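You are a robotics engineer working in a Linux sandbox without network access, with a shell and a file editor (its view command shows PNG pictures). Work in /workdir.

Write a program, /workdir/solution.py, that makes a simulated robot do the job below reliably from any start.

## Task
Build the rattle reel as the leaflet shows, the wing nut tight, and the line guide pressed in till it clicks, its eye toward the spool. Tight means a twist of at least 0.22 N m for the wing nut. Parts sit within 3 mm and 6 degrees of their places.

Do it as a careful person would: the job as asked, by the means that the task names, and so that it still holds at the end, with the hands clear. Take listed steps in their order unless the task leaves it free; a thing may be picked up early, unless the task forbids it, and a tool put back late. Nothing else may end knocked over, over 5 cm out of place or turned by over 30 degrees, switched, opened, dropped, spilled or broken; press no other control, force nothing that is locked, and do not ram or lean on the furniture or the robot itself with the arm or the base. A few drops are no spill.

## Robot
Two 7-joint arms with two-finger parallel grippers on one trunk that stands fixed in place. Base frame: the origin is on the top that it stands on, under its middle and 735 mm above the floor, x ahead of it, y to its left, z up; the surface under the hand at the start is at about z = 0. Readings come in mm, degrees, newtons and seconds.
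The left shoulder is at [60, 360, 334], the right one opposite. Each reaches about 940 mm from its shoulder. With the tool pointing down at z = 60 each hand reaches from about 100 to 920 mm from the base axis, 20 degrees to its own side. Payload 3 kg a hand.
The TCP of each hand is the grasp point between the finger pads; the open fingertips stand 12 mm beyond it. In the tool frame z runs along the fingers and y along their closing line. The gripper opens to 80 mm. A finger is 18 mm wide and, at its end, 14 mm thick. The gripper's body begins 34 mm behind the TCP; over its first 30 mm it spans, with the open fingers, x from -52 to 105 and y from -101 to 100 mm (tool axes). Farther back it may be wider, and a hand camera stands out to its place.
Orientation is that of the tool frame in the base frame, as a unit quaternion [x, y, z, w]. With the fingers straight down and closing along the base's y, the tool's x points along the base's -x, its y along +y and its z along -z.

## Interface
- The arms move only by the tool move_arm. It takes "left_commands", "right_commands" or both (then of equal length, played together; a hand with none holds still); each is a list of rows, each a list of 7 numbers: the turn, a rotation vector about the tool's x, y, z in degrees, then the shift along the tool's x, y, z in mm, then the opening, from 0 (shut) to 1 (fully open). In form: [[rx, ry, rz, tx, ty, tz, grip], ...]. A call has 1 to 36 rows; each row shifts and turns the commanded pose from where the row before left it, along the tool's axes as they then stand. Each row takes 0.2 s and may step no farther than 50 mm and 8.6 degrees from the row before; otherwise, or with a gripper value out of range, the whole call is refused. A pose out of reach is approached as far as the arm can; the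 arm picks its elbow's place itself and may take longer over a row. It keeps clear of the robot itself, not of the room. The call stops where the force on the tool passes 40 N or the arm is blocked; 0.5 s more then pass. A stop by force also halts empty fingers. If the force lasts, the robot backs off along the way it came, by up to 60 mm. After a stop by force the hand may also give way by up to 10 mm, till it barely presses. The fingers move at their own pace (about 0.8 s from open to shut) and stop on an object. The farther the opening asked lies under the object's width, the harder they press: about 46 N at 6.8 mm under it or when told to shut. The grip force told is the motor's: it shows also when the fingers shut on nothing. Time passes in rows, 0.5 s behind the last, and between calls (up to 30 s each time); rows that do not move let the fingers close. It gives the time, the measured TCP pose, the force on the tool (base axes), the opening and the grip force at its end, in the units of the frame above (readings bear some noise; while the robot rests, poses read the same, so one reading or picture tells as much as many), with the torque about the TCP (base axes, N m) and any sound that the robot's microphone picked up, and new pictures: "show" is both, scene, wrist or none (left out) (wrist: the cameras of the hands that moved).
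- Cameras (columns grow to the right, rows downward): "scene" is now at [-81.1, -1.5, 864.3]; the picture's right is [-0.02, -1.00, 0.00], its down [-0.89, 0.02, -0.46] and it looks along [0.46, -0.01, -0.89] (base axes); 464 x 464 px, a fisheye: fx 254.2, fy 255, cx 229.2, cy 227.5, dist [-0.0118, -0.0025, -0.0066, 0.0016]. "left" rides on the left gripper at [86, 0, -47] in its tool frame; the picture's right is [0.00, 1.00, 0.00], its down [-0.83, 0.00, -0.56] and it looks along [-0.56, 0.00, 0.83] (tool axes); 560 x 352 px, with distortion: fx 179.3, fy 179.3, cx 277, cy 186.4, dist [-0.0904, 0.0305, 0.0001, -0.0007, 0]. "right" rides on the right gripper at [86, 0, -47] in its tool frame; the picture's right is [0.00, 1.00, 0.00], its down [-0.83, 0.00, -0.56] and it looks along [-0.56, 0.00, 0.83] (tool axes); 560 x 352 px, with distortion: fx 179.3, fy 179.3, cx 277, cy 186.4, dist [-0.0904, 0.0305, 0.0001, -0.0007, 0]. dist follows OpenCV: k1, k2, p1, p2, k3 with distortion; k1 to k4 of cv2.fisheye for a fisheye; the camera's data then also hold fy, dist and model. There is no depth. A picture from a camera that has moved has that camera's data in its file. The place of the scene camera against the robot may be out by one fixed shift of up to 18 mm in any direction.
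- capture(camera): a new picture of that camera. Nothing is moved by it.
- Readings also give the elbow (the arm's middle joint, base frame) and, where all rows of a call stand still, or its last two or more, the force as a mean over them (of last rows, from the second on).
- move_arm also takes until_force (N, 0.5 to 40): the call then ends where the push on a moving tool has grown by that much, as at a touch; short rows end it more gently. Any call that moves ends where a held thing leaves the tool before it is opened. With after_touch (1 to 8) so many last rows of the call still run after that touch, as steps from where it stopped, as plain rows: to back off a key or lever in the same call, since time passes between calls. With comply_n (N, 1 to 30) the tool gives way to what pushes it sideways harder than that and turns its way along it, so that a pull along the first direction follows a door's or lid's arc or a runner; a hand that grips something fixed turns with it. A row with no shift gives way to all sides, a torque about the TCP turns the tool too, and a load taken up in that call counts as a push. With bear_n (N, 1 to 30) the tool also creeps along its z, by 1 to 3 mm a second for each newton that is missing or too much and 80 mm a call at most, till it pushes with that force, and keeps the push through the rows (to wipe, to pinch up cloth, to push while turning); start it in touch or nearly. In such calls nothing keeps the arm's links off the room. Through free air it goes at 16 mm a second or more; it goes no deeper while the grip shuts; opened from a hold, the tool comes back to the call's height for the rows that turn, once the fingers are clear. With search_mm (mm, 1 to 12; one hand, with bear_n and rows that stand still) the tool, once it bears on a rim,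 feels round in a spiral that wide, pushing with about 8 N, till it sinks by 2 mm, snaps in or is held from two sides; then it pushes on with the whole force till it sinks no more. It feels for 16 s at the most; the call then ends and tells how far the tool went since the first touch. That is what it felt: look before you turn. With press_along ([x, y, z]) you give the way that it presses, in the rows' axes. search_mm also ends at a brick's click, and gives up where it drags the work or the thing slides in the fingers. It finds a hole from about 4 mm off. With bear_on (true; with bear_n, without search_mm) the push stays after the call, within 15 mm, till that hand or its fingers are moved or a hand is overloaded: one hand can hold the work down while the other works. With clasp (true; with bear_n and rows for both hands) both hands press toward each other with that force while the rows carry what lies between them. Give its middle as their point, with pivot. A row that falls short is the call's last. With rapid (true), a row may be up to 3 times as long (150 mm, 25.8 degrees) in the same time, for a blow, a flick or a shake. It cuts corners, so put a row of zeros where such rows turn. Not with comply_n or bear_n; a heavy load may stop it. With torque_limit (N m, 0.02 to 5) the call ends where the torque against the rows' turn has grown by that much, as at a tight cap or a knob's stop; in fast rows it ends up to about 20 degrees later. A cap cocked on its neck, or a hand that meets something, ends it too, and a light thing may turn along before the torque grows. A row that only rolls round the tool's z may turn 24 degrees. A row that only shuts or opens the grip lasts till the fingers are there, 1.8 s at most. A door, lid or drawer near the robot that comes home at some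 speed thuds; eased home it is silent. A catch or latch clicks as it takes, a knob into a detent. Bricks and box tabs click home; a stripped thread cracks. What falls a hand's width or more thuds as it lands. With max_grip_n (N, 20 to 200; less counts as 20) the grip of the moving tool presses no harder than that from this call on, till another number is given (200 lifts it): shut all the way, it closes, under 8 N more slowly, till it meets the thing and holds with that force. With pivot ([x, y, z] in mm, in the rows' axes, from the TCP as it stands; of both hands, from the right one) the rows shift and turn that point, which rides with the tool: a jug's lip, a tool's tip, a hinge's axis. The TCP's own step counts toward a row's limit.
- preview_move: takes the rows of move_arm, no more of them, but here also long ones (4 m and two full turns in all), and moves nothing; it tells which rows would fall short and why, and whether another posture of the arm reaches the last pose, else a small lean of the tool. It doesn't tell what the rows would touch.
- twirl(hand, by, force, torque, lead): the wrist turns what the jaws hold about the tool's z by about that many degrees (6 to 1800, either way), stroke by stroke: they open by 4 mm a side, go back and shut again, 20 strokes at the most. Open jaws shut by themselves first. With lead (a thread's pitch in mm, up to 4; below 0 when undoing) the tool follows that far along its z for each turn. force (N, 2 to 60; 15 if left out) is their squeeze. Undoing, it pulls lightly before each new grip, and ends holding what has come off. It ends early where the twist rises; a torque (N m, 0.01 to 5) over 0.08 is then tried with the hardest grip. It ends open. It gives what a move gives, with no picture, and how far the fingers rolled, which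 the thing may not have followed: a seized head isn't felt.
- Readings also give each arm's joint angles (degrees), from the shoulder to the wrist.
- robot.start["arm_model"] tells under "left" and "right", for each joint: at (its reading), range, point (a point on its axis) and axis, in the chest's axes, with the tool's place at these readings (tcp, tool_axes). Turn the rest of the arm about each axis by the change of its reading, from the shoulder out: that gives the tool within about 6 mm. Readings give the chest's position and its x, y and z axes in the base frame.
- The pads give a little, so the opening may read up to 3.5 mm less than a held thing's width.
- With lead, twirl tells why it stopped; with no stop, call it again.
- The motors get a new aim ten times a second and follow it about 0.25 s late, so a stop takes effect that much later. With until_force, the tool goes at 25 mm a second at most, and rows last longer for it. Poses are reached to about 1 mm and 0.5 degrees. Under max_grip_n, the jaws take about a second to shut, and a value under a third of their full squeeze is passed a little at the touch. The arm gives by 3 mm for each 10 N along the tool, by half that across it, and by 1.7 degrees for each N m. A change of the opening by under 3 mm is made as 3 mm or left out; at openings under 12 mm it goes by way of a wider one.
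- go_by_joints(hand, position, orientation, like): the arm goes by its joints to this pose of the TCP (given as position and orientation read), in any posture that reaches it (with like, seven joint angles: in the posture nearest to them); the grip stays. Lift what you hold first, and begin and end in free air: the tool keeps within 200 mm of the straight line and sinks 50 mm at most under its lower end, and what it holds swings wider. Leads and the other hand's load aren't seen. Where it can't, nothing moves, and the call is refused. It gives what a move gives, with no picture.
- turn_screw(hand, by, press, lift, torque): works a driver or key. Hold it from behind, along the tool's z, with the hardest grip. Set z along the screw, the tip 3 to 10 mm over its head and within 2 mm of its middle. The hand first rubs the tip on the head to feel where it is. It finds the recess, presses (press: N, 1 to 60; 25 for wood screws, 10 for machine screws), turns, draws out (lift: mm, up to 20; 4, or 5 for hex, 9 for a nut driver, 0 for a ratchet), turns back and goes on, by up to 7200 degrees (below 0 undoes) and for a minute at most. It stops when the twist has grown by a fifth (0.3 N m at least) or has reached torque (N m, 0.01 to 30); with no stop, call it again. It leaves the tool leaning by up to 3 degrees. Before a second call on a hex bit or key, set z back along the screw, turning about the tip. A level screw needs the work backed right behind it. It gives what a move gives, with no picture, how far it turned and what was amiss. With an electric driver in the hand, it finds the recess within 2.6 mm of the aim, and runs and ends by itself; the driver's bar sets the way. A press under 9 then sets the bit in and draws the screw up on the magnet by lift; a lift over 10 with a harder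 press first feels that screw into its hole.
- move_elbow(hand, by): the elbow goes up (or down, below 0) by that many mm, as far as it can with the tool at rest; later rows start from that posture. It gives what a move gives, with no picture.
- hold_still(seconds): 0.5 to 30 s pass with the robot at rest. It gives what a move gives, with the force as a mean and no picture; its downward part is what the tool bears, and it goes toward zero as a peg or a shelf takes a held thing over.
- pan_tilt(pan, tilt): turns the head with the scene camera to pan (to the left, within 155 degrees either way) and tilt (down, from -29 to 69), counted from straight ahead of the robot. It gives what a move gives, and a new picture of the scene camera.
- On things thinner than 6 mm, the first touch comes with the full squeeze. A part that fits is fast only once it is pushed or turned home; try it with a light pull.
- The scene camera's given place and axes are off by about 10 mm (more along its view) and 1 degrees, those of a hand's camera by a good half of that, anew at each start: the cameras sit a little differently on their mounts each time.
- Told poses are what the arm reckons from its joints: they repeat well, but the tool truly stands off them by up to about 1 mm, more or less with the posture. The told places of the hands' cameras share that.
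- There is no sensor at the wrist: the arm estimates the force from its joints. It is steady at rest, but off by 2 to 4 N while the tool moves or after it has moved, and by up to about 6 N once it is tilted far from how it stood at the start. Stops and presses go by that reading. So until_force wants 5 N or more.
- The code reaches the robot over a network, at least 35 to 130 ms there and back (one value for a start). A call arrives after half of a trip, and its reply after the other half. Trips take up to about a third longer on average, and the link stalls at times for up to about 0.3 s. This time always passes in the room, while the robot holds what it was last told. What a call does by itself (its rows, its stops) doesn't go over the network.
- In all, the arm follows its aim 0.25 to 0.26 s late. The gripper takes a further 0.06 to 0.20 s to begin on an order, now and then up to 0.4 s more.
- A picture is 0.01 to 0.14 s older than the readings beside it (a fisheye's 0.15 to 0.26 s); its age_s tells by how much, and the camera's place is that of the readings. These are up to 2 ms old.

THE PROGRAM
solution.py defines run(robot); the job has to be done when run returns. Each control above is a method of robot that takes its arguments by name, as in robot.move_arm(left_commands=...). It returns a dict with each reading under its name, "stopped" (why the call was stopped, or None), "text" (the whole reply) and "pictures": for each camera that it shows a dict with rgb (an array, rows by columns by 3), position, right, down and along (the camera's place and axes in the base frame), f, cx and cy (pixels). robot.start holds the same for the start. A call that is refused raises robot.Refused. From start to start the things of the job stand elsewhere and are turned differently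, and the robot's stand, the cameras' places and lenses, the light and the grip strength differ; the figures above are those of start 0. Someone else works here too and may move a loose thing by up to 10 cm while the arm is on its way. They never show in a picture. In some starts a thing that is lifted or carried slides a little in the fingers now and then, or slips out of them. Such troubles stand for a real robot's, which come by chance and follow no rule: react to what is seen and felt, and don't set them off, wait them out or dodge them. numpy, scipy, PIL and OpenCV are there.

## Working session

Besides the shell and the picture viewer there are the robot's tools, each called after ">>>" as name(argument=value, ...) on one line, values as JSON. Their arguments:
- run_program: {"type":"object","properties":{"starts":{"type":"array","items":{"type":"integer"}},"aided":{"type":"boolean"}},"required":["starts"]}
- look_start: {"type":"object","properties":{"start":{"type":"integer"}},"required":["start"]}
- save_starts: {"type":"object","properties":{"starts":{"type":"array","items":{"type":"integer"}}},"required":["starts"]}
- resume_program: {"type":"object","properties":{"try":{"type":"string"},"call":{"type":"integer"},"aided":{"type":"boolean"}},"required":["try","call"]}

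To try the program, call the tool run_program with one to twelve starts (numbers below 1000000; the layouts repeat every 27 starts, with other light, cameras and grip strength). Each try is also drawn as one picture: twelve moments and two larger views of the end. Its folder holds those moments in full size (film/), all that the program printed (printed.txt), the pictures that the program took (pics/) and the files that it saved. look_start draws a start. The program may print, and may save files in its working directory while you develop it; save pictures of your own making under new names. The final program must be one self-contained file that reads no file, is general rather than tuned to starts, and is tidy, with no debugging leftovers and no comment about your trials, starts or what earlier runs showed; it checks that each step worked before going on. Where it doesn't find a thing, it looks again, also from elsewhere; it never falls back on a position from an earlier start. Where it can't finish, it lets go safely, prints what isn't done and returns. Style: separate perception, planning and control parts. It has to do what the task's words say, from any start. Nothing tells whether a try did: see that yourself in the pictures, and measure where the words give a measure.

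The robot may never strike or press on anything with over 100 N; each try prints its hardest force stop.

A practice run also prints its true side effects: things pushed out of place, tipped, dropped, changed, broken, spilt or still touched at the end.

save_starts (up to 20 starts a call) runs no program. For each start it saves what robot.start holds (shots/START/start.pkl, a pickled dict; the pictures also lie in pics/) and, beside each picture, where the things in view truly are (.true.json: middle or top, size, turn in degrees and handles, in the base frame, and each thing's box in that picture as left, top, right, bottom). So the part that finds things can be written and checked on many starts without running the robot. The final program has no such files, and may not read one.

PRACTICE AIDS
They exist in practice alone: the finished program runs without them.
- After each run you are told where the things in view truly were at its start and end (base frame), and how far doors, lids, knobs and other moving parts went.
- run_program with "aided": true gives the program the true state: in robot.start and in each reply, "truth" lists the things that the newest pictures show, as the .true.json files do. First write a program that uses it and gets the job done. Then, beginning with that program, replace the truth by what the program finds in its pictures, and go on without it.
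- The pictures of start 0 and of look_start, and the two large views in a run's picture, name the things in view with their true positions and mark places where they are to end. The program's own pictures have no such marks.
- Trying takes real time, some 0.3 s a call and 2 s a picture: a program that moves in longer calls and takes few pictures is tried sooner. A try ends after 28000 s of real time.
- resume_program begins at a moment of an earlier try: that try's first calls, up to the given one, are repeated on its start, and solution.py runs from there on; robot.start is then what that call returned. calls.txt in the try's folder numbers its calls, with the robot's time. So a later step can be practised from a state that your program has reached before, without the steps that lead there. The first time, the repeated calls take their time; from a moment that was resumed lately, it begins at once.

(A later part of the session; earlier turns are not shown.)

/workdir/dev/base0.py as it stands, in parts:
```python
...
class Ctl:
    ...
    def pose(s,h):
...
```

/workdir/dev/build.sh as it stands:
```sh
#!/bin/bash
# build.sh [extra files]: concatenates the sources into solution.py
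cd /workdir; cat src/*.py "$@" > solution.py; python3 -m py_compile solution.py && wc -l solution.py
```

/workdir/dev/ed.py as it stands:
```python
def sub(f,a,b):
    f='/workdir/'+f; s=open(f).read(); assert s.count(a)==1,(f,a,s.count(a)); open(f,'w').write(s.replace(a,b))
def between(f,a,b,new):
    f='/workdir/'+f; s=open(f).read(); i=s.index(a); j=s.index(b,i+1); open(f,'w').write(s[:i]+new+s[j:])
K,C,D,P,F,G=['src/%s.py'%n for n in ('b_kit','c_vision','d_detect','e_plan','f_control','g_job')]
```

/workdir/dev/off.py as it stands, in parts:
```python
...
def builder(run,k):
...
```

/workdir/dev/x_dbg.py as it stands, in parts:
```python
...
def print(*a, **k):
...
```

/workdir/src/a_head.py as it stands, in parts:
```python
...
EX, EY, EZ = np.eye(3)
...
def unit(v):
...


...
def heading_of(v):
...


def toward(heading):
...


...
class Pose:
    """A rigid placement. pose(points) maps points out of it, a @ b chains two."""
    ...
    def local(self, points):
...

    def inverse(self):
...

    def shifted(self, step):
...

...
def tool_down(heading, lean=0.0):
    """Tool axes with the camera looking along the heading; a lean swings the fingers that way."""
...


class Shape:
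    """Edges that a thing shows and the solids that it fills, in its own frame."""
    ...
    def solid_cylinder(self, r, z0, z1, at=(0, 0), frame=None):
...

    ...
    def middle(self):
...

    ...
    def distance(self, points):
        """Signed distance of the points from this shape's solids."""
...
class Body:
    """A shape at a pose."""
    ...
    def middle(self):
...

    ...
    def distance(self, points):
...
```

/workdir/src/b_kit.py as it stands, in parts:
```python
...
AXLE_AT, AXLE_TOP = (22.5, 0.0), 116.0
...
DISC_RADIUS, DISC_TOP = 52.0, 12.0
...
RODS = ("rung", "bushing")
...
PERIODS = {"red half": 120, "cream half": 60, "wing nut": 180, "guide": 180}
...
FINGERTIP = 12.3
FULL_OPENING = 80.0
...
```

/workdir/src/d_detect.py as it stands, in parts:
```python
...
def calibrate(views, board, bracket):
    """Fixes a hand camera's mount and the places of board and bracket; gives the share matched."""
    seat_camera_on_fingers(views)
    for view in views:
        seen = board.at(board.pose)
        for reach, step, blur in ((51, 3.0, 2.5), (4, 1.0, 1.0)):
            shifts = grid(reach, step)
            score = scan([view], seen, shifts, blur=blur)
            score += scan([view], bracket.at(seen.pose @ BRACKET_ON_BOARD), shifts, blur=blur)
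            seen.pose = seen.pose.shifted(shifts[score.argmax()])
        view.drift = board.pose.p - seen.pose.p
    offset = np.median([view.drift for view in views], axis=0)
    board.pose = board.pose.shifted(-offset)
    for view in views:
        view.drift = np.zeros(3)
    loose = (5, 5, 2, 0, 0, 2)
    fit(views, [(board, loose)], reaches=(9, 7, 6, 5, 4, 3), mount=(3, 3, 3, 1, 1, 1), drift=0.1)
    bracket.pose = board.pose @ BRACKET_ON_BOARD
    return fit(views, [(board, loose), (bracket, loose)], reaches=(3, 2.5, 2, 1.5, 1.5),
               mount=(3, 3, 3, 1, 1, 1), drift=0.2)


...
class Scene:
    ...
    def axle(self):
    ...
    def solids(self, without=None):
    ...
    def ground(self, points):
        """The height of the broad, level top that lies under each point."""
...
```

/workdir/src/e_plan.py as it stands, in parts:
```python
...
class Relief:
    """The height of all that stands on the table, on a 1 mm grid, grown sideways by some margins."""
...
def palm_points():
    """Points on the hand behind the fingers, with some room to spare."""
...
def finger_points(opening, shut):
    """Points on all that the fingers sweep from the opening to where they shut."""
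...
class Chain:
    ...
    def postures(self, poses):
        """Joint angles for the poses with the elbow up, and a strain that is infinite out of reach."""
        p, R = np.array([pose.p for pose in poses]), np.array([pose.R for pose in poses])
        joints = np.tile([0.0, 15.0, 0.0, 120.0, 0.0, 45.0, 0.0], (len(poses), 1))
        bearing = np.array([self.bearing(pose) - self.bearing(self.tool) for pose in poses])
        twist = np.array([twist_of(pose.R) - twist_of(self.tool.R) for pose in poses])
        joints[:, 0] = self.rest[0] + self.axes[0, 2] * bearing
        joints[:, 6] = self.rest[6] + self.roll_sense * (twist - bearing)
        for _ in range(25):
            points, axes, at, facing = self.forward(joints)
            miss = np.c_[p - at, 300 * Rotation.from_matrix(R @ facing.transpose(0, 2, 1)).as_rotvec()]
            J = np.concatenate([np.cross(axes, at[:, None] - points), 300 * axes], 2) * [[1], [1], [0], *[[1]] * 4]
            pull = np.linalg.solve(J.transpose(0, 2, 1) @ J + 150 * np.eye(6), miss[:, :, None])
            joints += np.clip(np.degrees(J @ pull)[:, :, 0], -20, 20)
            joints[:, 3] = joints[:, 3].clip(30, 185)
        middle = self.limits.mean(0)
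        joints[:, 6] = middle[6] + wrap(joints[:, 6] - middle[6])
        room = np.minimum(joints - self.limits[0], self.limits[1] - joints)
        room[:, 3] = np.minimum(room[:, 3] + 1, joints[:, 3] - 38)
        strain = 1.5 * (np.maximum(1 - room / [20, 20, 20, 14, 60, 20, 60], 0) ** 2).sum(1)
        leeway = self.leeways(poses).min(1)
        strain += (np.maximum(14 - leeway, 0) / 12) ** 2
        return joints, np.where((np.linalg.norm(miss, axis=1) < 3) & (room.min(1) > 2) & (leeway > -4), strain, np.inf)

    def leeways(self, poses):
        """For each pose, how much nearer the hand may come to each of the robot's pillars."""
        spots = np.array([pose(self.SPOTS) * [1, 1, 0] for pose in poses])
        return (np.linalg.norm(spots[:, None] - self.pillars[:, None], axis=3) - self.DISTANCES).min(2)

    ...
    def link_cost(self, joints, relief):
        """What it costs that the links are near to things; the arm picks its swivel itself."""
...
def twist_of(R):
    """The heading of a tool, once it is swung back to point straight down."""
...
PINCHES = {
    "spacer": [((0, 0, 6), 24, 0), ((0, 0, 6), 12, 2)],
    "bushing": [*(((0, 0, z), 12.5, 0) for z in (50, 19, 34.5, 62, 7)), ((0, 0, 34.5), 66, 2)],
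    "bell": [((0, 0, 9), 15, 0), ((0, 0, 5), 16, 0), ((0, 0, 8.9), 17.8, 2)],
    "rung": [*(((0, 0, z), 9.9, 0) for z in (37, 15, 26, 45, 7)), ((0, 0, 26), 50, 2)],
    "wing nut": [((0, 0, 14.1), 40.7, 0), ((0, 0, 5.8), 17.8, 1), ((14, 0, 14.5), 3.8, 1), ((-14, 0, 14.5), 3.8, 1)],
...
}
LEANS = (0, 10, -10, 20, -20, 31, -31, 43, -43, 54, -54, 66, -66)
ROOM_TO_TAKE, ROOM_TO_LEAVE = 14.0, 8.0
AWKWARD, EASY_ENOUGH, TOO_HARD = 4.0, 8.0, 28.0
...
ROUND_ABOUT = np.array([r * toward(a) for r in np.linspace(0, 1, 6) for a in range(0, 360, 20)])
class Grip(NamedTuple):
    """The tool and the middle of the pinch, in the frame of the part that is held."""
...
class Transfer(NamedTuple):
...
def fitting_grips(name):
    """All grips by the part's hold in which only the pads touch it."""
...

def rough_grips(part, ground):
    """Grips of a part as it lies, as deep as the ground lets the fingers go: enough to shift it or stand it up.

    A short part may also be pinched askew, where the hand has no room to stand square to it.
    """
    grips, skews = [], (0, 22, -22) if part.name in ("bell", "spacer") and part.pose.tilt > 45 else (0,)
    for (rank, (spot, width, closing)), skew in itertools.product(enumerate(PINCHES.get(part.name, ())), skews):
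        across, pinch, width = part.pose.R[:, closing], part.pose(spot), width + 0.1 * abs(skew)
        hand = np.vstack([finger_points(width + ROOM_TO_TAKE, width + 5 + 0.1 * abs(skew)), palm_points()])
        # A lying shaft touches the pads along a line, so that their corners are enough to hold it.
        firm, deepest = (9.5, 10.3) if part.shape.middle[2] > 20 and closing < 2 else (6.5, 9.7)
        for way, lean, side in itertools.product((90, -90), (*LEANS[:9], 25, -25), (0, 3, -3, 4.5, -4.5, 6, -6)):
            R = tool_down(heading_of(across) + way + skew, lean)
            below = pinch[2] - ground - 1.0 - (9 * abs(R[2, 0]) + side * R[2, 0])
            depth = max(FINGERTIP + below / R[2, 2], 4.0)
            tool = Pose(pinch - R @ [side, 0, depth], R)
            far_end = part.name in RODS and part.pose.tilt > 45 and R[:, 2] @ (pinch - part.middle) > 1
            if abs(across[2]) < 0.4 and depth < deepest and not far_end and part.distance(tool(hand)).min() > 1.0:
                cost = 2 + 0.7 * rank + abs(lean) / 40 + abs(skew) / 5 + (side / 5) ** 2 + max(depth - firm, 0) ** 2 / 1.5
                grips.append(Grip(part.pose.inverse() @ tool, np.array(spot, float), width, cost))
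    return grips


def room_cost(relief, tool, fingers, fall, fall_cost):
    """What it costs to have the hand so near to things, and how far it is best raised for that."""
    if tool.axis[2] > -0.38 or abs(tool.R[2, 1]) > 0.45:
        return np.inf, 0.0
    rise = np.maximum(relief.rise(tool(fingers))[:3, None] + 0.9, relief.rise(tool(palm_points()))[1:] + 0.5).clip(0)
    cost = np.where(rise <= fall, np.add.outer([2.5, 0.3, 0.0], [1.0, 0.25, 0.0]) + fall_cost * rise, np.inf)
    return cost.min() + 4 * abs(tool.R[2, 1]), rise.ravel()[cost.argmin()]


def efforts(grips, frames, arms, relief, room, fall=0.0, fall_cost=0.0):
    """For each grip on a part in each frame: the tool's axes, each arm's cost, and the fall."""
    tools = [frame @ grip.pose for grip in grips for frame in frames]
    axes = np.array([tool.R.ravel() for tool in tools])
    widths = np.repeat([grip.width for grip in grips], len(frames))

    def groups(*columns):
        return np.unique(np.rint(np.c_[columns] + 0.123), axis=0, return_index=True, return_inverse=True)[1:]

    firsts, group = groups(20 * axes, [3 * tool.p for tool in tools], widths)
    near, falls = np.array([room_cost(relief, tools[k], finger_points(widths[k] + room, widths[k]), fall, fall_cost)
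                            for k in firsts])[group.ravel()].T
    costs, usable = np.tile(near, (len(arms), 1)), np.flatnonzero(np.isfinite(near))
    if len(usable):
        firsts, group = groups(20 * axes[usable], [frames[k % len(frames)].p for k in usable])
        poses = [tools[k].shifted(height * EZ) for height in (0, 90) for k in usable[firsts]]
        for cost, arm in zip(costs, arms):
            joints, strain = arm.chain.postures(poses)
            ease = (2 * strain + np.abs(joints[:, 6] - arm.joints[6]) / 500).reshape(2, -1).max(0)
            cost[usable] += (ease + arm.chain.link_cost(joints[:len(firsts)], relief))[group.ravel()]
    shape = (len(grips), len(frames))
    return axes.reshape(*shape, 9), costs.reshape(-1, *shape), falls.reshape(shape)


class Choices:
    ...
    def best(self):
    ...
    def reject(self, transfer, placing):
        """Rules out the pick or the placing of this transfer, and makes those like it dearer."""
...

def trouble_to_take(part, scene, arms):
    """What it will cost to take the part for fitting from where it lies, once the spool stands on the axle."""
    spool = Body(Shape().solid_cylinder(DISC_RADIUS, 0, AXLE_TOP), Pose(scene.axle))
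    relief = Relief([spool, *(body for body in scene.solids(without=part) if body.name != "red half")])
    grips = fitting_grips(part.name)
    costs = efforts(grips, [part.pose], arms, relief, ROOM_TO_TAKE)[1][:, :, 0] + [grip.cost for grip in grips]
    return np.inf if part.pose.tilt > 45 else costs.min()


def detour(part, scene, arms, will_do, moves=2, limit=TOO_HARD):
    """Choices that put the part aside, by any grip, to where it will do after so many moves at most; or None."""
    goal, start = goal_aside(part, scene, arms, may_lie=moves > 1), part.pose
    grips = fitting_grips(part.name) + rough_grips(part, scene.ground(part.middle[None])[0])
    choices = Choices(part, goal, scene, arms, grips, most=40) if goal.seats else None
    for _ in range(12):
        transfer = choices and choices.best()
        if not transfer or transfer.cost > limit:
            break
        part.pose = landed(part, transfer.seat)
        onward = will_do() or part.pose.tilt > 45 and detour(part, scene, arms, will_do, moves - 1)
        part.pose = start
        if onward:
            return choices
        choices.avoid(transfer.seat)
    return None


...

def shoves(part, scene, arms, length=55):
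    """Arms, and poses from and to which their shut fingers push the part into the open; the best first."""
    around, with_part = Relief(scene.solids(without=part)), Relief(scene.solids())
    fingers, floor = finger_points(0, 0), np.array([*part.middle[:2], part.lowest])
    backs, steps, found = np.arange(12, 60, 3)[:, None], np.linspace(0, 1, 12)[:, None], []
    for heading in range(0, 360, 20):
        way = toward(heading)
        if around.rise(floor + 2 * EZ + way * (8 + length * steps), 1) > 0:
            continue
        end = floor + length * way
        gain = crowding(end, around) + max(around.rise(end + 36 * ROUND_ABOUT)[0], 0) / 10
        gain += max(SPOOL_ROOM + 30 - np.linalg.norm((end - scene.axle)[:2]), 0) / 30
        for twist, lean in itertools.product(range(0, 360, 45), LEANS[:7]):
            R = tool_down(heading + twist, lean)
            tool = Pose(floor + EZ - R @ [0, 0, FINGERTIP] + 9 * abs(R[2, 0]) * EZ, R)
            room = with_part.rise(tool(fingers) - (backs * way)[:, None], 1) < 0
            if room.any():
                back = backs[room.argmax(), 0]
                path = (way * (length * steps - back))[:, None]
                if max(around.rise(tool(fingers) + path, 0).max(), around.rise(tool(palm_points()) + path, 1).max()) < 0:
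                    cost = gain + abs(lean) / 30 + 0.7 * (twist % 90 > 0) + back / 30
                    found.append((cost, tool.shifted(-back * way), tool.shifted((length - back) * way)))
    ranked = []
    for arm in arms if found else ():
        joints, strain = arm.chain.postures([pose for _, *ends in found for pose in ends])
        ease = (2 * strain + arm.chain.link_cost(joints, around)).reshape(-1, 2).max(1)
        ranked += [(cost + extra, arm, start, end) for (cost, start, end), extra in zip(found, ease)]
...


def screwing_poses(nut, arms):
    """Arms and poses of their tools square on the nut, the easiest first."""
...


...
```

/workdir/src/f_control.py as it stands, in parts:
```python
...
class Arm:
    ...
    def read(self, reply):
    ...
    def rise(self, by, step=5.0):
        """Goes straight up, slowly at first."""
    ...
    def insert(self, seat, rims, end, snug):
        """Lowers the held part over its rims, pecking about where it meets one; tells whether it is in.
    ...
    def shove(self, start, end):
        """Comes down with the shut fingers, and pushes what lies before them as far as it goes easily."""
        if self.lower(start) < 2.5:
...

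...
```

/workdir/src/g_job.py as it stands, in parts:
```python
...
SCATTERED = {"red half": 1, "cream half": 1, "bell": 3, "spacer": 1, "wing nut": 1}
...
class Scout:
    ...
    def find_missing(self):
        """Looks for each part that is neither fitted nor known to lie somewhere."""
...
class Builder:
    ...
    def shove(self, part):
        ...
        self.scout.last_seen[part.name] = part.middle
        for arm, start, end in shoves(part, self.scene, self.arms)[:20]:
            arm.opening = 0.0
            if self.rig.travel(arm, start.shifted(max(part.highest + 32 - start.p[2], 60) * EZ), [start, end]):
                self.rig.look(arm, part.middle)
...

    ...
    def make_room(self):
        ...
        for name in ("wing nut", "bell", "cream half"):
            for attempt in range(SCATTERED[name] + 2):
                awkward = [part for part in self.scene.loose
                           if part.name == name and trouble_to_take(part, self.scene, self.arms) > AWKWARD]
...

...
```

```bash
cd /workdir; cat > /tmp/e.py <<'E'
import sys; sys.path.insert(0,'dev')
from ed import *
sub(D,"((51, 3.0, 2.5), (4, 1.0, 1.0))","((63, 3.0, 2.5), (4, 1.0, 1.0))")
sub(P,'''        strain += (np.maximum(14 - leeway, 0) / 12) ** 2
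''','''        strain += (np.maximum(14 - leeway, 0) / 12) ** 2 + 0.3 * np.maximum(2 - leeway, 0)
''')
sub(P,'''        spots = np.array([pose(self.SPOTS) * [1, 1, 0] for pose in poses])
''','''        spots = np.array([pose(self.SPOTS) for pose in poses]) * [1, 1, 0]
''')
sub(P,'''        firsts, group = groups(20 * axes[usable], [frames[k % len(frames)].p for k in usable])
''','''        leeways = arms[0].chain.leeways([tools[k] for k in usable]).min(1).clip(-6, 14)
        firsts, group = groups(20 * axes[usable], [frames[k % len(frames)].p for k in usable], leeways / 1.5)
''')
between(P,'def rough_grips','def room_cost','''def rough_grips(part, ground):
    """Grips of a part as it lies, as deep as the ground lets the fingers go: enough to shift it or stand it up.

    A short part may also be pinched askew, where the hand has no room to stand square to it.
    """
    grips, skews = [], SKEWS.get(part.name, (0,)) if part.pose.tilt > 45 or part.name in PERIODS else (0,)
    for (rank, (spot, width, closing)), skew in itertools.product(enumerate(PINCHES.get(part.name, ())), skews):
        across, pinch, slant = part.pose.R[:, closing], part.pose(spot), 0.1 * abs(skew)
        hand = np.vstack([finger_points(width + slant + ROOM_TO_TAKE, width + 2 * slant + 5), palm_points()])
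        # A lying shaft touches the pads along a line, so that their corners are enough to hold it.
        firm, deepest = (9.5, 10.3) if part.shape.middle[2] > 20 and closing < 2 else (6.5, 9.7)
        for way, lean, side in itertools.product((90, -90), ROUGH_LEANS, (0, 3, -3, 4.5, -4.5, 6, -6)):
            R = tool_down(heading_of(across) + way + skew, lean)
            below = pinch[2] - ground - 1.0 - (9 * abs(R[2, 0]) + side * R[2, 0])
            depth = max(FINGERTIP + below / R[2, 2], 4.0)
            tool = Pose(pinch - R @ [side, 0, depth], R)
            far_end = part.name in RODS and part.pose.tilt > 45 and R[:, 2] @ (pinch - part.middle) > 1
            fits = abs(across[2]) < 0.4 and depth < deepest and not far_end and (not skew or 8 < width and (width < 30 or abs(side) < 1))
            if fits and part.distance(tool(hand)).min() > 1.0:
                cost = 2 + 0.7 * rank + abs(lean) / 40 + 2 * slant + (side / 5) ** 2 + max(depth - firm, 0) ** 2 / 1.5
                grips.append(Grip(part.pose.inverse() @ tool, np.array(spot, float), width + slant, cost))
    return grips


''')
sub(P,'''LEANS = (0, 10, -10, 20, -20, 31, -31, 43, -43, 54, -54, 66, -66)
''','''SKEWS = {"spacer": (0, 22, -22, 45, -45), "bell": (0, 22, -22, 45, -45), "wing nut": (0, 18, -18)}
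LEANS = (0, 10, -10, 20, -20, 31, -31, 43, -43, 54, -54, 66, -66)
ROUGH_LEANS = (*LEANS[:9], 15, -15, 25, -25)
''')
between(P,'def shoves','def screwing_poses','''def openness(spot, relief, chain):
    """The share of headings in which an upright hand has room at this spot."""
    tools = [Pose(spot + 15 * EZ, tool_down(heading)) for heading in range(0, 360, 20)]
    hand = np.vstack([palm_points(), finger_points(34, 0)])[::5]
    return np.mean((chain.leeways(tools).min(1) > 0) & (relief.rise(np.array([tool(hand) for tool in tools]), 1) < 0))


def shove_ends(part, scene, chain):
    """Steps over the ground that would take the part into the open, each with a cost."""
    around, later = Relief(scene.solids(without=part)), relief_with_spool(part, scene)
    floor, ends = np.array([*part.middle[:2], part.lowest]), []
    for heading, length in itertools.product(range(0, 360, 15), (45, 90, 140)):
        step = length * toward(heading)
        if around.rise(floor + 2 * EZ + np.linspace(8, length + 10, 30)[:, None] * toward(heading), 1) < 0:
            falls = scene.ground(floor + step + 25 * ROUND_ABOUT).min() < floor[2] - 5
            ends.append((12 * (1 - openness(floor + step, later, chain)) + length / 60 + 3 * falls, step))
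    return sorted(ends, key=lambda item: item[0])


def shoves(part, scene, arms):
    """Arms, openings, and poses from and to which a finger pushes the part into the open; the best first."""
    around, alone = Relief(scene.solids(without=part)), Relief([part])
    floor, reach = np.array([*part.middle[:2], part.lowest]), 0.55 * (part.highest - part.lowest)
    backs, found = np.arange(12, 45, 3), []
    pushers = [(0.0, 0.0), *((FULL_OPENING, side * (FULL_OPENING / 2 + 7)) for side in (1, -1))]
    for gain, step in shove_ends(part, scene, arms[0].chain):
        way = unit(step)
        for (opening, aside), twist, lean in itertools.product(pushers, range(0, 360, 30), LEANS[:9]):
            R, fingers = tool_down(heading_of(way) + twist, lean), finger_points(opening, opening)
            tool = Pose(floor + EZ - R @ [0, aside, FINGERTIP] + 9 * abs(R[2, 0]) * EZ, R)
            if around.rise(tool(palm_points()), 1) > reach or arms[0].chain.leeways([tool]).min() < -3:
                continue
            back = backs[np.argmax(alone.rise(tool(fingers) - backs[:, None, None] * way, 1) < 0)] * way
            path = np.linspace(0, step, 14)[:, None] - back
            lift = max(around.rise(tool(fingers) + path, 0).max() + 0.9, around.rise(tool(palm_points()) + path, 1).max() + 0.5, 0)
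            start = tool.shifted(lift * EZ - back)
            if lift < reach and alone.rise(start(fingers), 1) < 0:
                cost = gain + abs(lean) / 30 + 1.5 * (twist % 90 > 0) + 0.5 * (opening > 0) + 3 * lift / reach
                found.append((cost, opening, start, start.shifted(step)))
        if len(found) > 400:
            break
    ranked = []
    for arm in arms if found else ():
        joints, strain = arm.chain.postures([pose for item in found for pose in item[2:]])
        ease = (2 * strain + arm.chain.link_cost(joints, around)).reshape(-1, 2).max(1)
        ranked += [(cost + extra, arm, *push) for (cost, *push), extra in zip(found, ease)]
    return [item[1:] for item in sorted(ranked, key=lambda item: item[0]) if item[0] < TOO_HARD]


''')
between(P,'def trouble_to_take','def detour','''def relief_with_spool(part, scene):
    """What stands round the part once the spool is on the axle."""
    spool = Body(Shape().solid_cylinder(DISC_RADIUS, 0, AXLE_TOP), Pose(scene.axle))
    return Relief([spool, *(body for body in scene.solids(without=part) if body.name != "red half")])


def trouble_to_take(part, scene, arms):
    """What it will cost to take the part for fitting from where it lies, once the spool stands on the axle."""
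    grips = fitting_grips(part.name)
    costs = efforts(grips, [part.pose], arms, relief_with_spool(part, scene), ROOM_TO_TAKE)[1][:, :, 0]
    return np.inf if part.pose.tilt > 45 else (costs + [grip.cost for grip in grips]).min()


''')
sub(G,'''        for arm, start, end in shoves(part, self.scene, self.arms)[:20]:
            arm.opening = 0.0
''','''        for arm, opening, start, end in shoves(part, self.scene, self.arms)[:30]:
            arm.opening = opening
''')
sub(F,'''"""Comes down with the shut fingers, and pushes what lies before them as far as it goes easily."""''','''"""Comes down, and pushes what lies before the fingers as far as it goes easily."""''')
E
python3 /tmp/e.py; cat > dev/t.py <<'E'
from off import *
for run,k,name in (('058_start249','c106','bell'),('058_start238','c138','wing nut'),('058_start242',0,'spacer'),('058_start238',14,'wing nut')):
    B=builder(run,k); sc=B.scene
    part=sorted([b for b in sc.loose if b.name==name],key=lambda b:b.middle[0])[0]
    print(run,part.middle,part.pose.axis)
    t=time.time(); C=detour(part,sc,B.arms,lambda: trouble_to_take(part,sc,B.arms)<26); print(' detour %.1fs'%(time.time()-t))
    if C:
        for i in range(4):
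            T=C.best()
            if not T: break
            a=part.pose@T.grip.pose; print('   ',T.hand,'c%.1f'%T.cost,'hd %.0f lean %.0f'%(twist_of(a.R),np.degrees(np.arcsin(-a.R[2,0]))),'w',T.grip.width,'lw %.1f'%B.arms[0].chain.leeways([a]).min(),'side %.1f'%T.grip.pose.local(T.grip.pinch)[0],'tilt %.0f'%T.seat.tilt); C.reject(T,False)
    t=time.time(); S=shoves(part,sc,B.arms); print(' shoves',len(S),'%.1fs'%(time.time()-t))
    for arm,op,s,e in S[:4]: print('   ',arm.hand,op,s.p.round(),(e.p-s.p).round(),'hd %.0f lean %.0f'%(twist_of(s.R),np.degrees(np.arcsin(-s.R[2,0]))),'lw %.1f'%arm.chain.leeways([s,e]).min())
E
python3 -c "import sys,os;sys.path.insert(0,'dev');exec(open('dev/t.py').read())"
```

```text
058_start249 [ 170.98 -268.06    7.45] [-0.06  0.99 -0.12]
 detour 7.5s
    left c16.7 hd -108 lean 15 w 17.2 lw 1.3 side 0.0 tilt 36
    left c22.0 hd -108 lean 10 w 17.2 lw 1.7 side -6.0 tilt 36
    left c23.2 hd -176 lean 15 w 17.8 lw 0.9 side -3.0 tilt 97
    left c27.3 hd -154 lean 15 w 20.0 lw 2.4 side 0.0 tilt 97
 shoves 54 2.5s
    left 0.0 [ 194. -288.   15.] [-99.  99.   0.] hd -135 lean 10 lw 3.4
    left 0.0 [ 158. -241.   15.] [  70. -121.    0.] hd -150 lean 10 lw 5.4
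    left 0.0 [ 194. -288.   15.] [-64.  64.   0.] hd -135 lean 10 lw 3.4
    left 0.0 [ 198. -281.   15.] [-121.   70.    0.] hd -120 lean 10 lw 1.1
058_start238 [ 234.38 -267.03   22.5 ] [0. 0. 1.]
 detour 2.2s
    left c6.3 hd -165 lean -0 w 42.5 lw 39.6 side -0.0 tilt 0
    left c6.9 hd 33 lean -15 w 40.7 lw 1.8 side -3.0 tilt 0
    left c9.3 hd -165 lean 15 w 42.5 lw 54.7 side 0.0 tilt 0
    left c9.8 hd 15 lean -15 w 42.5 lw 7.0 side -0.0 tilt 0
 shoves 232 3.9s
    left 80.0 [ 196. -197.   27.] [  70. -121.    0.] hd 30 lean -10 lw 14.5
    left 0.0 [ 222. -229.   27.] [  36. -135.    0.] hd 165 lean -10 lw 8.8
    left 0.0 [ 215. -230.   27.] [  70. -121.    0.] hd 30 lean -10 lw 2.7
    left 80.0 [ 276. -335.   27.] [-70. 121.   0.] hd 30 lean -10 lw 8.7
058_start242 [91.23 18.53 11.83] [-0.67  0.74  0.  ]
 detour 1.9s
 shoves 22 1.1s
    right 0.0 [107.  -8.  28.] [-36. 135.   0.] hd 15 lean -43 lw 17.0
    left 0.0 [107.  -8.  28.] [-36. 135.   0.] hd 15 lean -43 lw 17.0
    right 0.0 [100. -14.  28.] [  0. 140.   0.] hd -0 lean -43 lw 26.6
    left 0.0 [100. -14.  28.] [  0. 140.   0.] hd -0 lean -43 lw 26.6
058_start238 [ 194.37 -278.86    8.31] [-0.45 -0.71 -0.54]
 detour 1.1s
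 shoves 0 1.8s
```

```bash
cd /workdir; cat > /tmp/e.py <<'E'
import sys; sys.path.insert(0,'dev')
from ed import *
sub(G,'''            for attempt in range(SCATTERED[name] + 2):
                awkward''','''            for attempt in range(SCATTERED[name] + 3):
                self.scout.find_missing()
                awkward''')
E
python3 /tmp/e.py; echo "LAST = 6" > dev/x_last.py; dev/build.sh dev/rec.py dev/x_dbg.py dev/x_last.py
```

```text
2655 solution.py
```

>>> run_program(starts=[249,238,242,250,222,269], aided=true)

```text
start 249: the program ran to its end; ended at 493 s after 312 calls; force stops 0; side effects: none; picture: runs/059_start249/film.png
truly, at the start (base frame, mm): spool spacer middle [339.0, -129.0, 18.0], turned -168.0 degrees; spool bushing middle [377.0, -111.0, 47.0], turned -45.0 degrees; red spool half middle [144.0, -69.0, 34.0], turned -45.0 degrees; cream spool half middle [238.0, 26.0, 24.0], turned -45.0 degrees; reel bell middle [171.0, -267.0, 7.0], turned -179.0 degrees; reel bell middle [380.0, -60.0, 21.0], turned -138.0 degrees; reel bell middle [301.0, -409.0, 9.0], turned -159.0 degrees; spool rung middle [451.0, -249.0, 42.0], turned -45.0 degrees; spool rung middle [487.0, -284.0, 42.0], turned -45.0 degrees; spool rung middle [522.0, -320.0, 42.0], turned -45.0 degrees; spool rung middle [490.0, -210.0, 42.0], turned -45.0 degrees; spool rung middle [525.0, -245.0, 42.0], turned -45.0 degrees; spool rung middle [561.0, -281.0, 42.0], turned -45.0 degrees; drag washer middle [419.0, -153.0, 22.0], turned -45.0 degrees; wing nut middle [327.0, -371.0, 22.0], turned 62.0 degrees; line guide middle [430.0, -411.0, 49.0], turned -45.0 degrees
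truly, at the end (base frame, mm): spool bushing middle [304.0, -214.0, 78.0], turned -57.0 degrees; red spool half middle [305.0, -215.0, 65.0], turned 78.0 degrees; cream spool half middle [238.0, 26.0, 24.0], turned -45.0 degrees; reel bell middle [289.0, -231.0, 64.0], turned 134.0 degrees; reel bell middle [325.0, -219.0, 64.0], turned -142.0 degrees; reel bell middle [298.0, -193.0, 64.0], turned -98.0 degrees; spool rung middle [451.0, -249.0, 42.0], turned -45.0 degrees; spool rung middle [487.0, -284.0, 42.0], turned -45.0 degrees; spool rung middle [522.0, -320.0, 42.0], turned -45.0 degrees; spool rung middle [490.0, -210.0, 42.0], turned -45.0 degrees; spool rung middle [525.0, -245.0, 42.0], turned -45.0 degrees; spool rung middle [561.0, -281.0, 42.0], turned -45.0 degrees; drag washer middle [419.0, -153.0, 22.0], turned -45.0 degrees; wing nut middle [284.0, -60.0, 22.0], turned -150.0 degrees; reel bracket middle [289.0, -199.0, 70.0], turned -45.0 degrees; reel parts board middle [320.0, -168.0, 18.0], turned -45.0 degrees
  SHOVE left [ 157.9 -248.7   23.8] [  94.2 -185.    23.8] [-0.2 -0.2 -0.9]
  STOP 144 [ 120.6 -157.6  129.4] stopped in row 10 (left hand): the arm was blocked (arm near the robot's body); the comman
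  STOP 252 [ 354.1 -147.8  130.3] stopped in row 8 (left hand): the held thing left the tool; the commanded pose is now the 
Trying again: the bell slipped out of the fingers.
FAIL at 6 call 312  raise Stuck('LAST')                                                         ^^^^^^^^^^^^^^^^^^^ <run_path>.Stuck: LAST

start 238: the program ran to its end; ended at 522 s after 295 calls; force stops 0; side effects: none; picture: runs/059_start238/film.png
truly, at the start (base frame, mm): spool spacer middle [334.0, -113.0, 18.0], turned -45.0 degrees; spool bushing middle [377.0, -111.0, 47.0], turned -45.0 degrees; red spool half middle [92.0, -133.0, 34.0], turned 10.0 degrees; cream spool half middle [242.0, -14.0, 24.0], turned 47.0 degrees; reel bell middle [499.0, -371.0, 21.0], turned -24.0 degrees; reel bell middle [576.0, -341.0, 9.0], turned -31.0 degrees; reel bell middle [408.0, -469.0, 9.0], turned 46.0 degrees; spool rung middle [451.0, -249.0, 42.0], turned -45.0 degrees; spool rung middle [486.0, -284.0, 42.0], turned -45.0 degrees; spool rung middle [522.0, -320.0, 42.0], turned -45.0 degrees; spool rung middle [490.0, -210.0, 42.0], turned -45.0 degrees; spool rung middle [525.0, -245.0, 42.0], turned -45.0 degrees; spool rung middle [561.0, -281.0, 42.0], turned -45.0 degrees; drag washer middle [419.0, -153.0, 22.0], turned -45.0 degrees; wing nut middle [234.0, -267.0, 22.0], turned -57.0 degrees; line guide middle [430.0, -412.0, 49.0], turned -45.0 degrees
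truly, at the end (base frame, mm): spool bushing middle [304.0, -216.0, 78.0], turned -38.0 degrees; red spool half middle [303.0, -216.0, 65.0], turned 75.0 degrees; cream spool half middle [242.0, -14.0, 24.0], turned 47.0 degrees; reel bell middle [298.0, -195.0, 64.0], turned 120.0 degrees; reel bell middle [287.0, -232.0, 64.0], turned 127.0 degrees; reel bell middle [324.0, -221.0, 64.0], turned 168.0 degrees; spool rung middle [451.0, -249.0, 42.0], turned -45.0 degrees; spool rung middle [486.0, -284.0, 42.0], turned -45.0 degrees; spool rung middle [522.0, -320.0, 42.0], turned -45.0 degrees; spool rung middle [490.0, -210.0, 42.0], turned -45.0 degrees; spool rung middle [525.0, -245.0, 42.0], turned -45.0 degrees; spool rung middle [561.0, -281.0, 42.0], turned -45.0 degrees; drag washer middle [419.0, -153.0, 22.0], turned -45.0 degrees; wing nut middle [377.0, -336.0, 22.0], turned 2.0 degrees; line guide middle [430.0, -412.0, 49.0], turned -45.0 degrees; reel bracket middle [287.0, -199.0, 70.0], turned -45.0 degrees
The bell was felt to go in, but can't be seen there.
FAIL at 6 call 295  raise Stuck('LAST')                                                         ^^^^^^^^^^^^^^^^^^^ <run_path>.Stuck: LAST

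start 242: the program ran to its end; ended at 1676 s after 1279 calls; force stops 0; side effects: none; picture: runs/059_start242/film.png
truly, at the start (base frame, mm): spool bushing middle [377.0, -111.0, 47.0], turned -45.0 degrees; red spool half middle [79.0, -111.0, 34.0], turned -89.0 degrees; cream spool half middle [238.0, 26.0, 24.0], turned -45.0 degrees; reel bell middle [358.0, -314.0, 21.0], turned 22.0 degrees; reel bell middle [532.0, -424.0, 9.0], turned 63.0 degrees; reel bell middle [369.0, -451.0, 9.0], turned -103.0 degrees; spool rung middle [451.0, -249.0, 42.0], turned -45.0 degrees; spool rung middle [487.0, -284.0, 42.0], turned -45.0 degrees; spool rung middle [522.0, -320.0, 42.0], turned -45.0 degrees; spool rung middle [490.0, -210.0, 42.0], turned -45.0 degrees; spool rung middle [525.0, -245.0, 42.0], turned -45.0 degrees; spool rung middle [561.0, -281.0, 42.0], turned -45.0 degrees; drag washer middle [419.0, -153.0, 22.0], turned -45.0 degrees; line guide middle [430.0, -411.0, 49.0], turned -45.0 degrees; reel leaflet middle [512.0, 16.0, 133.0], turned -42.0 degrees; orange cloth middle [659.0, -479.0, 22.0], its own corners [[566.0, -492.0, 13.0], [646.0, -501.0, 1.0], [671.0, -584.0, 20.0], [679.0, -371.0, 1.0]], 25% lying open
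truly, at the end (base frame, mm): spool spacer middle [-87.0, 281.0, 11.0], turned 16.0 degrees; spool bushing middle [377.0, -111.0, 47.0], turned -45.0 degrees; red spool half middle [79.0, -111.0, 34.0], turned -89.0 degrees; cream spool half middle [238.0, 26.0, 24.0], turned -45.0 degrees; reel bell middle [358.0, -314.0, 21.0], turned 22.0 degrees; reel bell middle [369.0, -451.0, 9.0], turned -103.0 degrees; spool rung middle [451.0, -249.0, 42.0], turned -45.0 degrees; spool rung middle [487.0, -284.0, 42.0], turned -45.0 degrees; spool rung middle [490.0, -210.0, 42.0], turned -45.0 degrees; spool rung middle [561.0, -281.0, 42.0], turned -45.0 degrees; drag washer middle [419.0, -153.0, 22.0], turned -45.0 degrees; wing nut middle [212.0, -307.0, 10.0], turned -170.0 degrees; line guide middle [430.0, -411.0, 49.0], turned -45.0 degrees; reel leaflet middle [512.0, 16.0, 133.0], turned -42.0 degrees; reel parts board middle [320.0, -168.0, 18.0], turned -45.0 degrees; reel bracket middle [288.0, -199.0, 70.0], turned -45.0 degrees
truly, parts that move: flat box right back ear turns from 90 (shut) to 0 (open) degrees: 0 at the start, 0 to 0 on the way, 0 at the end; flat box right lid wing turns from 90 (shut) to 0 (open) degrees: 0 at the start, 0 to 0 on the way, 0 at the end; flat box right side turns from 90 (shut) to 0 (open) degrees: 0 at the start, 0 to 0 on the way, 0 at the end
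  SHOVE right [107.2  -8.4  28. ] [ 71.  126.8  28. ] [-0.7 -0.2 -0.7]
Trying again: no spacer lies where a hand can take it.
Trying again: no spacer lies where a hand can take it.
  STOP 876 [ 76.5 156.3 130.4] stopped in row 1 (right hand): the arm was blocked (arm near the robot's body); the comman
FAIL at 0 call 1279 e 2151, in find     raise Stuck(f"the {name} is nowhere to be seen") <run_path>.Stuck: the spacer is nowhere to be seen

start 250: the program ran to its end; ended at 606 s after 363 calls; force stops 0; side effects: none; picture: runs/059_start250/film.png
truly, at the start (base frame, mm): spool spacer middle [449.0, -107.0, 18.0], turned 44.0 degrees; spool bushing middle [377.0, -111.0, 47.0], turned -45.0 degrees; red spool half middle [224.0, -312.0, 30.0], turned -63.0 degrees; cream spool half middle [193.0, -2.0, 24.0], turned -71.0 degrees; reel bell middle [157.0, -233.0, 9.0], turned -77.0 degrees; reel bell middle [345.0, -447.0, 7.0], turned -78.0 degrees; reel bell middle [405.0, -242.0, 21.0], turned -53.0 degrees; spool rung middle [451.0, -249.0, 42.0], turned -45.0 degrees; spool rung middle [487.0, -284.0, 42.0], turned -45.0 degrees; spool rung middle [522.0, -320.0, 42.0], turned -45.0 degrees; spool rung middle [490.0, -210.0, 42.0], turned -45.0 degrees; spool rung middle [525.0, -245.0, 42.0], turned -45.0 degrees; spool rung middle [561.0, -281.0, 42.0], turned -45.0 degrees; drag washer middle [419.0, -153.0, 22.0], turned -45.0 degrees; wing nut middle [410.0, -304.0, 22.0], turned 91.0 degrees; line guide middle [430.0, -411.0, 49.0], turned -45.0 degrees
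truly, at the end (base frame, mm): spool bushing middle [303.0, -216.0, 78.0], turned -39.0 degrees; red spool half middle [303.0, -216.0, 65.0], turned -45.0 degrees; cream spool half middle [193.0, -2.0, 24.0], turned -71.0 degrees; reel bell middle [324.0, -222.0, 64.0], turned -159.0 degrees; reel bell middle [287.0, -231.0, 64.0], turned 50.0 degrees; reel bell middle [298.0, -195.0, 64.0], turned -67.0 degrees; drag washer middle [419.0, -153.0, 22.0], turned -45.0 degrees; wing nut middle [156.0, -142.0, 22.0], turned -63.0 degrees; line guide middle [430.0, -411.0, 49.0], turned -45.0 degrees; reel bracket middle [287.0, -199.0, 70.0], turned -45.0 degrees; reel parts board middle [320.0, -168.0, 18.0], turned -45.0 degrees; reel leaflet middle [500.0, 13.0, 133.0], turned -45.0 degrees; orange cloth middle [659.0, -479.0, 22.0], its own corners [[566.0, -492.0, 13.0], [646.0, -501.0, 1.0], [671.0, -584.0, 20.0], [679.0, -371.0, 1.0]], 25% lying open
  STOP 123 [286.5 -63.6 103.6] stopped in row 21 (left hand): the held thing left the tool; the commanded pose is now the
Trying again: the wing nut slipped out of the fingers.
  SHOVE left [281.7 -68.4  25.9] [270.1 -24.9  25.9] [ 0.  0. -1.]
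  STOP 248 [ 318.4 -156.8  146.3] stopped in row 5 (left hand): the held thing left the tool; the commanded pose is now the 
Trying again: the bell slipped out of the fingers.
Trying again: the fingers missed the bell.
FAIL at 6 call 363  raise Stuck('LAST')                                                         ^^^^^^^^^^^^^^^^^^^ <run_path>.Stuck: LAST

start 222: the program ran to its end; ended at 411 s after 248 calls; force stops 0; side effects: none; picture: runs/059_start222/film.png
truly, at the start (base frame, mm): spool spacer middle [339.0, -129.0, 18.0], turned -168.0 degrees; spool bushing middle [377.0, -111.0, 47.0], turned -45.0 degrees; red spool half middle [144.0, -69.0, 34.0], turned -45.0 degrees; cream spool half middle [238.0, 26.0, 24.0], turned -45.0 degrees; reel bell middle [171.0, -267.0, 7.0], turned -179.0 degrees; reel bell middle [380.0, -60.0, 21.0], turned -138.0 degrees; reel bell middle [301.0, -409.0, 9.0], turned -159.0 degrees; spool rung middle [451.0, -249.0, 42.0], turned -45.0 degrees; spool rung middle [487.0, -284.0, 42.0], turned -45.0 degrees; spool rung middle [522.0, -320.0, 42.0], turned -45.0 degrees; spool rung middle [490.0, -210.0, 42.0], turned -45.0 degrees; spool rung middle [525.0, -245.0, 42.0], turned -45.0 degrees; spool rung middle [561.0, -281.0, 42.0], turned -45.0 degrees; drag washer middle [419.0, -153.0, 22.0], turned -45.0 degrees; wing nut middle [327.0, -371.0, 22.0], turned 62.0 degrees; line guide middle [430.0, -411.0, 49.0], turned -45.0 degrees
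truly, at the end (base frame, mm): spool bushing middle [305.0, -215.0, 78.0], turned -45.0 degrees; red spool half middle [305.0, -215.0, 65.0], turned 76.0 degrees; cream spool half middle [238.0, 26.0, 24.0], turned -45.0 degrees; reel bell middle [289.0, -231.0, 64.0], turned -154.0 degrees; reel bell middle [326.0, -221.0, 64.0], turned 38.0 degrees; spool rung middle [451.0, -249.0, 42.0], turned -45.0 degrees; spool rung middle [487.0, -284.0, 42.0], turned -45.0 degrees; spool rung middle [522.0, -320.0, 42.0], turned -45.0 degrees; spool rung middle [490.0, -210.0, 42.0], turned -45.0 degrees; spool rung middle [525.0, -245.0, 42.0], turned -45.0 degrees; spool rung middle [561.0, -281.0, 42.0], turned -45.0 degrees; drag washer middle [419.0, -153.0, 22.0], turned -45.0 degrees; wing nut middle [375.0, -337.0, 22.0], turned -60.0 degrees; line guide middle [430.0, -411.0, 49.0], turned -45.0 degrees; reel bracket middle [289.0, -199.0, 70.0], turned -45.0 degrees; reel parts board middle [320.0, -168.0, 18.0], turned -45.0 degrees
FAIL at 6 call 248  raise Stuck('LAST')                                                         ^^^^^^^^^^^^^^^^^^^ <run_path>.Stuck: LAST

start 269: the program ran to its end; ended at 452 s after 262 calls; force stops 0; side effects: none; picture: runs/059_start269/film.png
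truly, at the start (base frame, mm): spool bushing middle [377.0, -111.0, 47.0], turned -45.0 degrees; red spool half middle [79.0, -111.0, 34.0], turned -89.0 degrees; cream spool half middle [238.0, 26.0, 24.0], turned -45.0 degrees; reel bell middle [358.0, -314.0, 21.0], turned 22.0 degrees; reel bell middle [532.0, -424.0, 9.0], turned 63.0 degrees; reel bell middle [369.0, -451.0, 9.0], turned -103.0 degrees; spool rung middle [451.0, -249.0, 42.0], turned -45.0 degrees; spool rung middle [487.0, -284.0, 42.0], turned -45.0 degrees; spool rung middle [522.0, -320.0, 42.0], turned -45.0 degrees; spool rung middle [490.0, -210.0, 42.0], turned -45.0 degrees; spool rung middle [525.0, -245.0, 42.0], turned -45.0 degrees; spool rung middle [561.0, -281.0, 42.0], turned -45.0 degrees; drag washer middle [419.0, -153.0, 22.0], turned -45.0 degrees; wing nut middle [212.0, -307.0, 10.0], turned -170.0 degrees; line guide middle [430.0, -411.0, 49.0], turned -45.0 degrees; reel leaflet middle [512.0, 16.0, 133.0], turned -42.0 degrees
truly, at the end (base frame, mm): spool bushing middle [304.0, -215.0, 78.0], turned -36.0 degrees; red spool half middle [304.0, -215.0, 65.0], turned 75.0 degrees; cream spool half middle [238.0, 26.0, 24.0], turned -45.0 degrees; reel bell middle [288.0, -231.0, 64.0], turned -113.0 degrees; reel bell middle [298.0, -193.0, 64.0], turned -173.0 degrees; reel bell middle [324.0, -221.0, 64.0], turned -14.0 degrees; spool rung middle [451.0, -249.0, 42.0], turned -45.0 degrees; spool rung middle [487.0, -284.0, 42.0], turned -45.0 degrees; spool rung middle [490.0, -210.0, 42.0], turned -45.0 degrees; spool rung middle [525.0, -245.0, 42.0], turned -45.0 degrees; drag washer middle [419.0, -153.0, 22.0], turned -45.0 degrees; wing nut middle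 [212.0, -307.0, 10.0], turned -170.0 degrees; line guide middle [430.0, -411.0, 49.0], turned -45.0 degrees; reel bracket middle [288.0, -199.0, 70.0], turned -45.0 degrees; reel parts board middle [320.0, -168.0, 18.0], turned -45.0 degrees; reel leaflet middle [512.0, 16.0, 133.0], turned -42.0 degrees
  SHOVE right [108.6  -8.   28. ] [ 72.4 127.3  28. ] [-0.7 -0.2 -0.7]
Trying again: no spacer lies where a hand can take it.
  SHOVE right [63.2 64.1 16.4] [31.4 95.9 16.4] [-0.4 -0.4 -0.9]
Trying again: no spacer lies where a hand can take it.
FAIL at 6 call 262  raise Stuck('LAST')                                                         ^^^^^^^^^^^^^^^^^^^ <run_path>.Stuck: LAST
```

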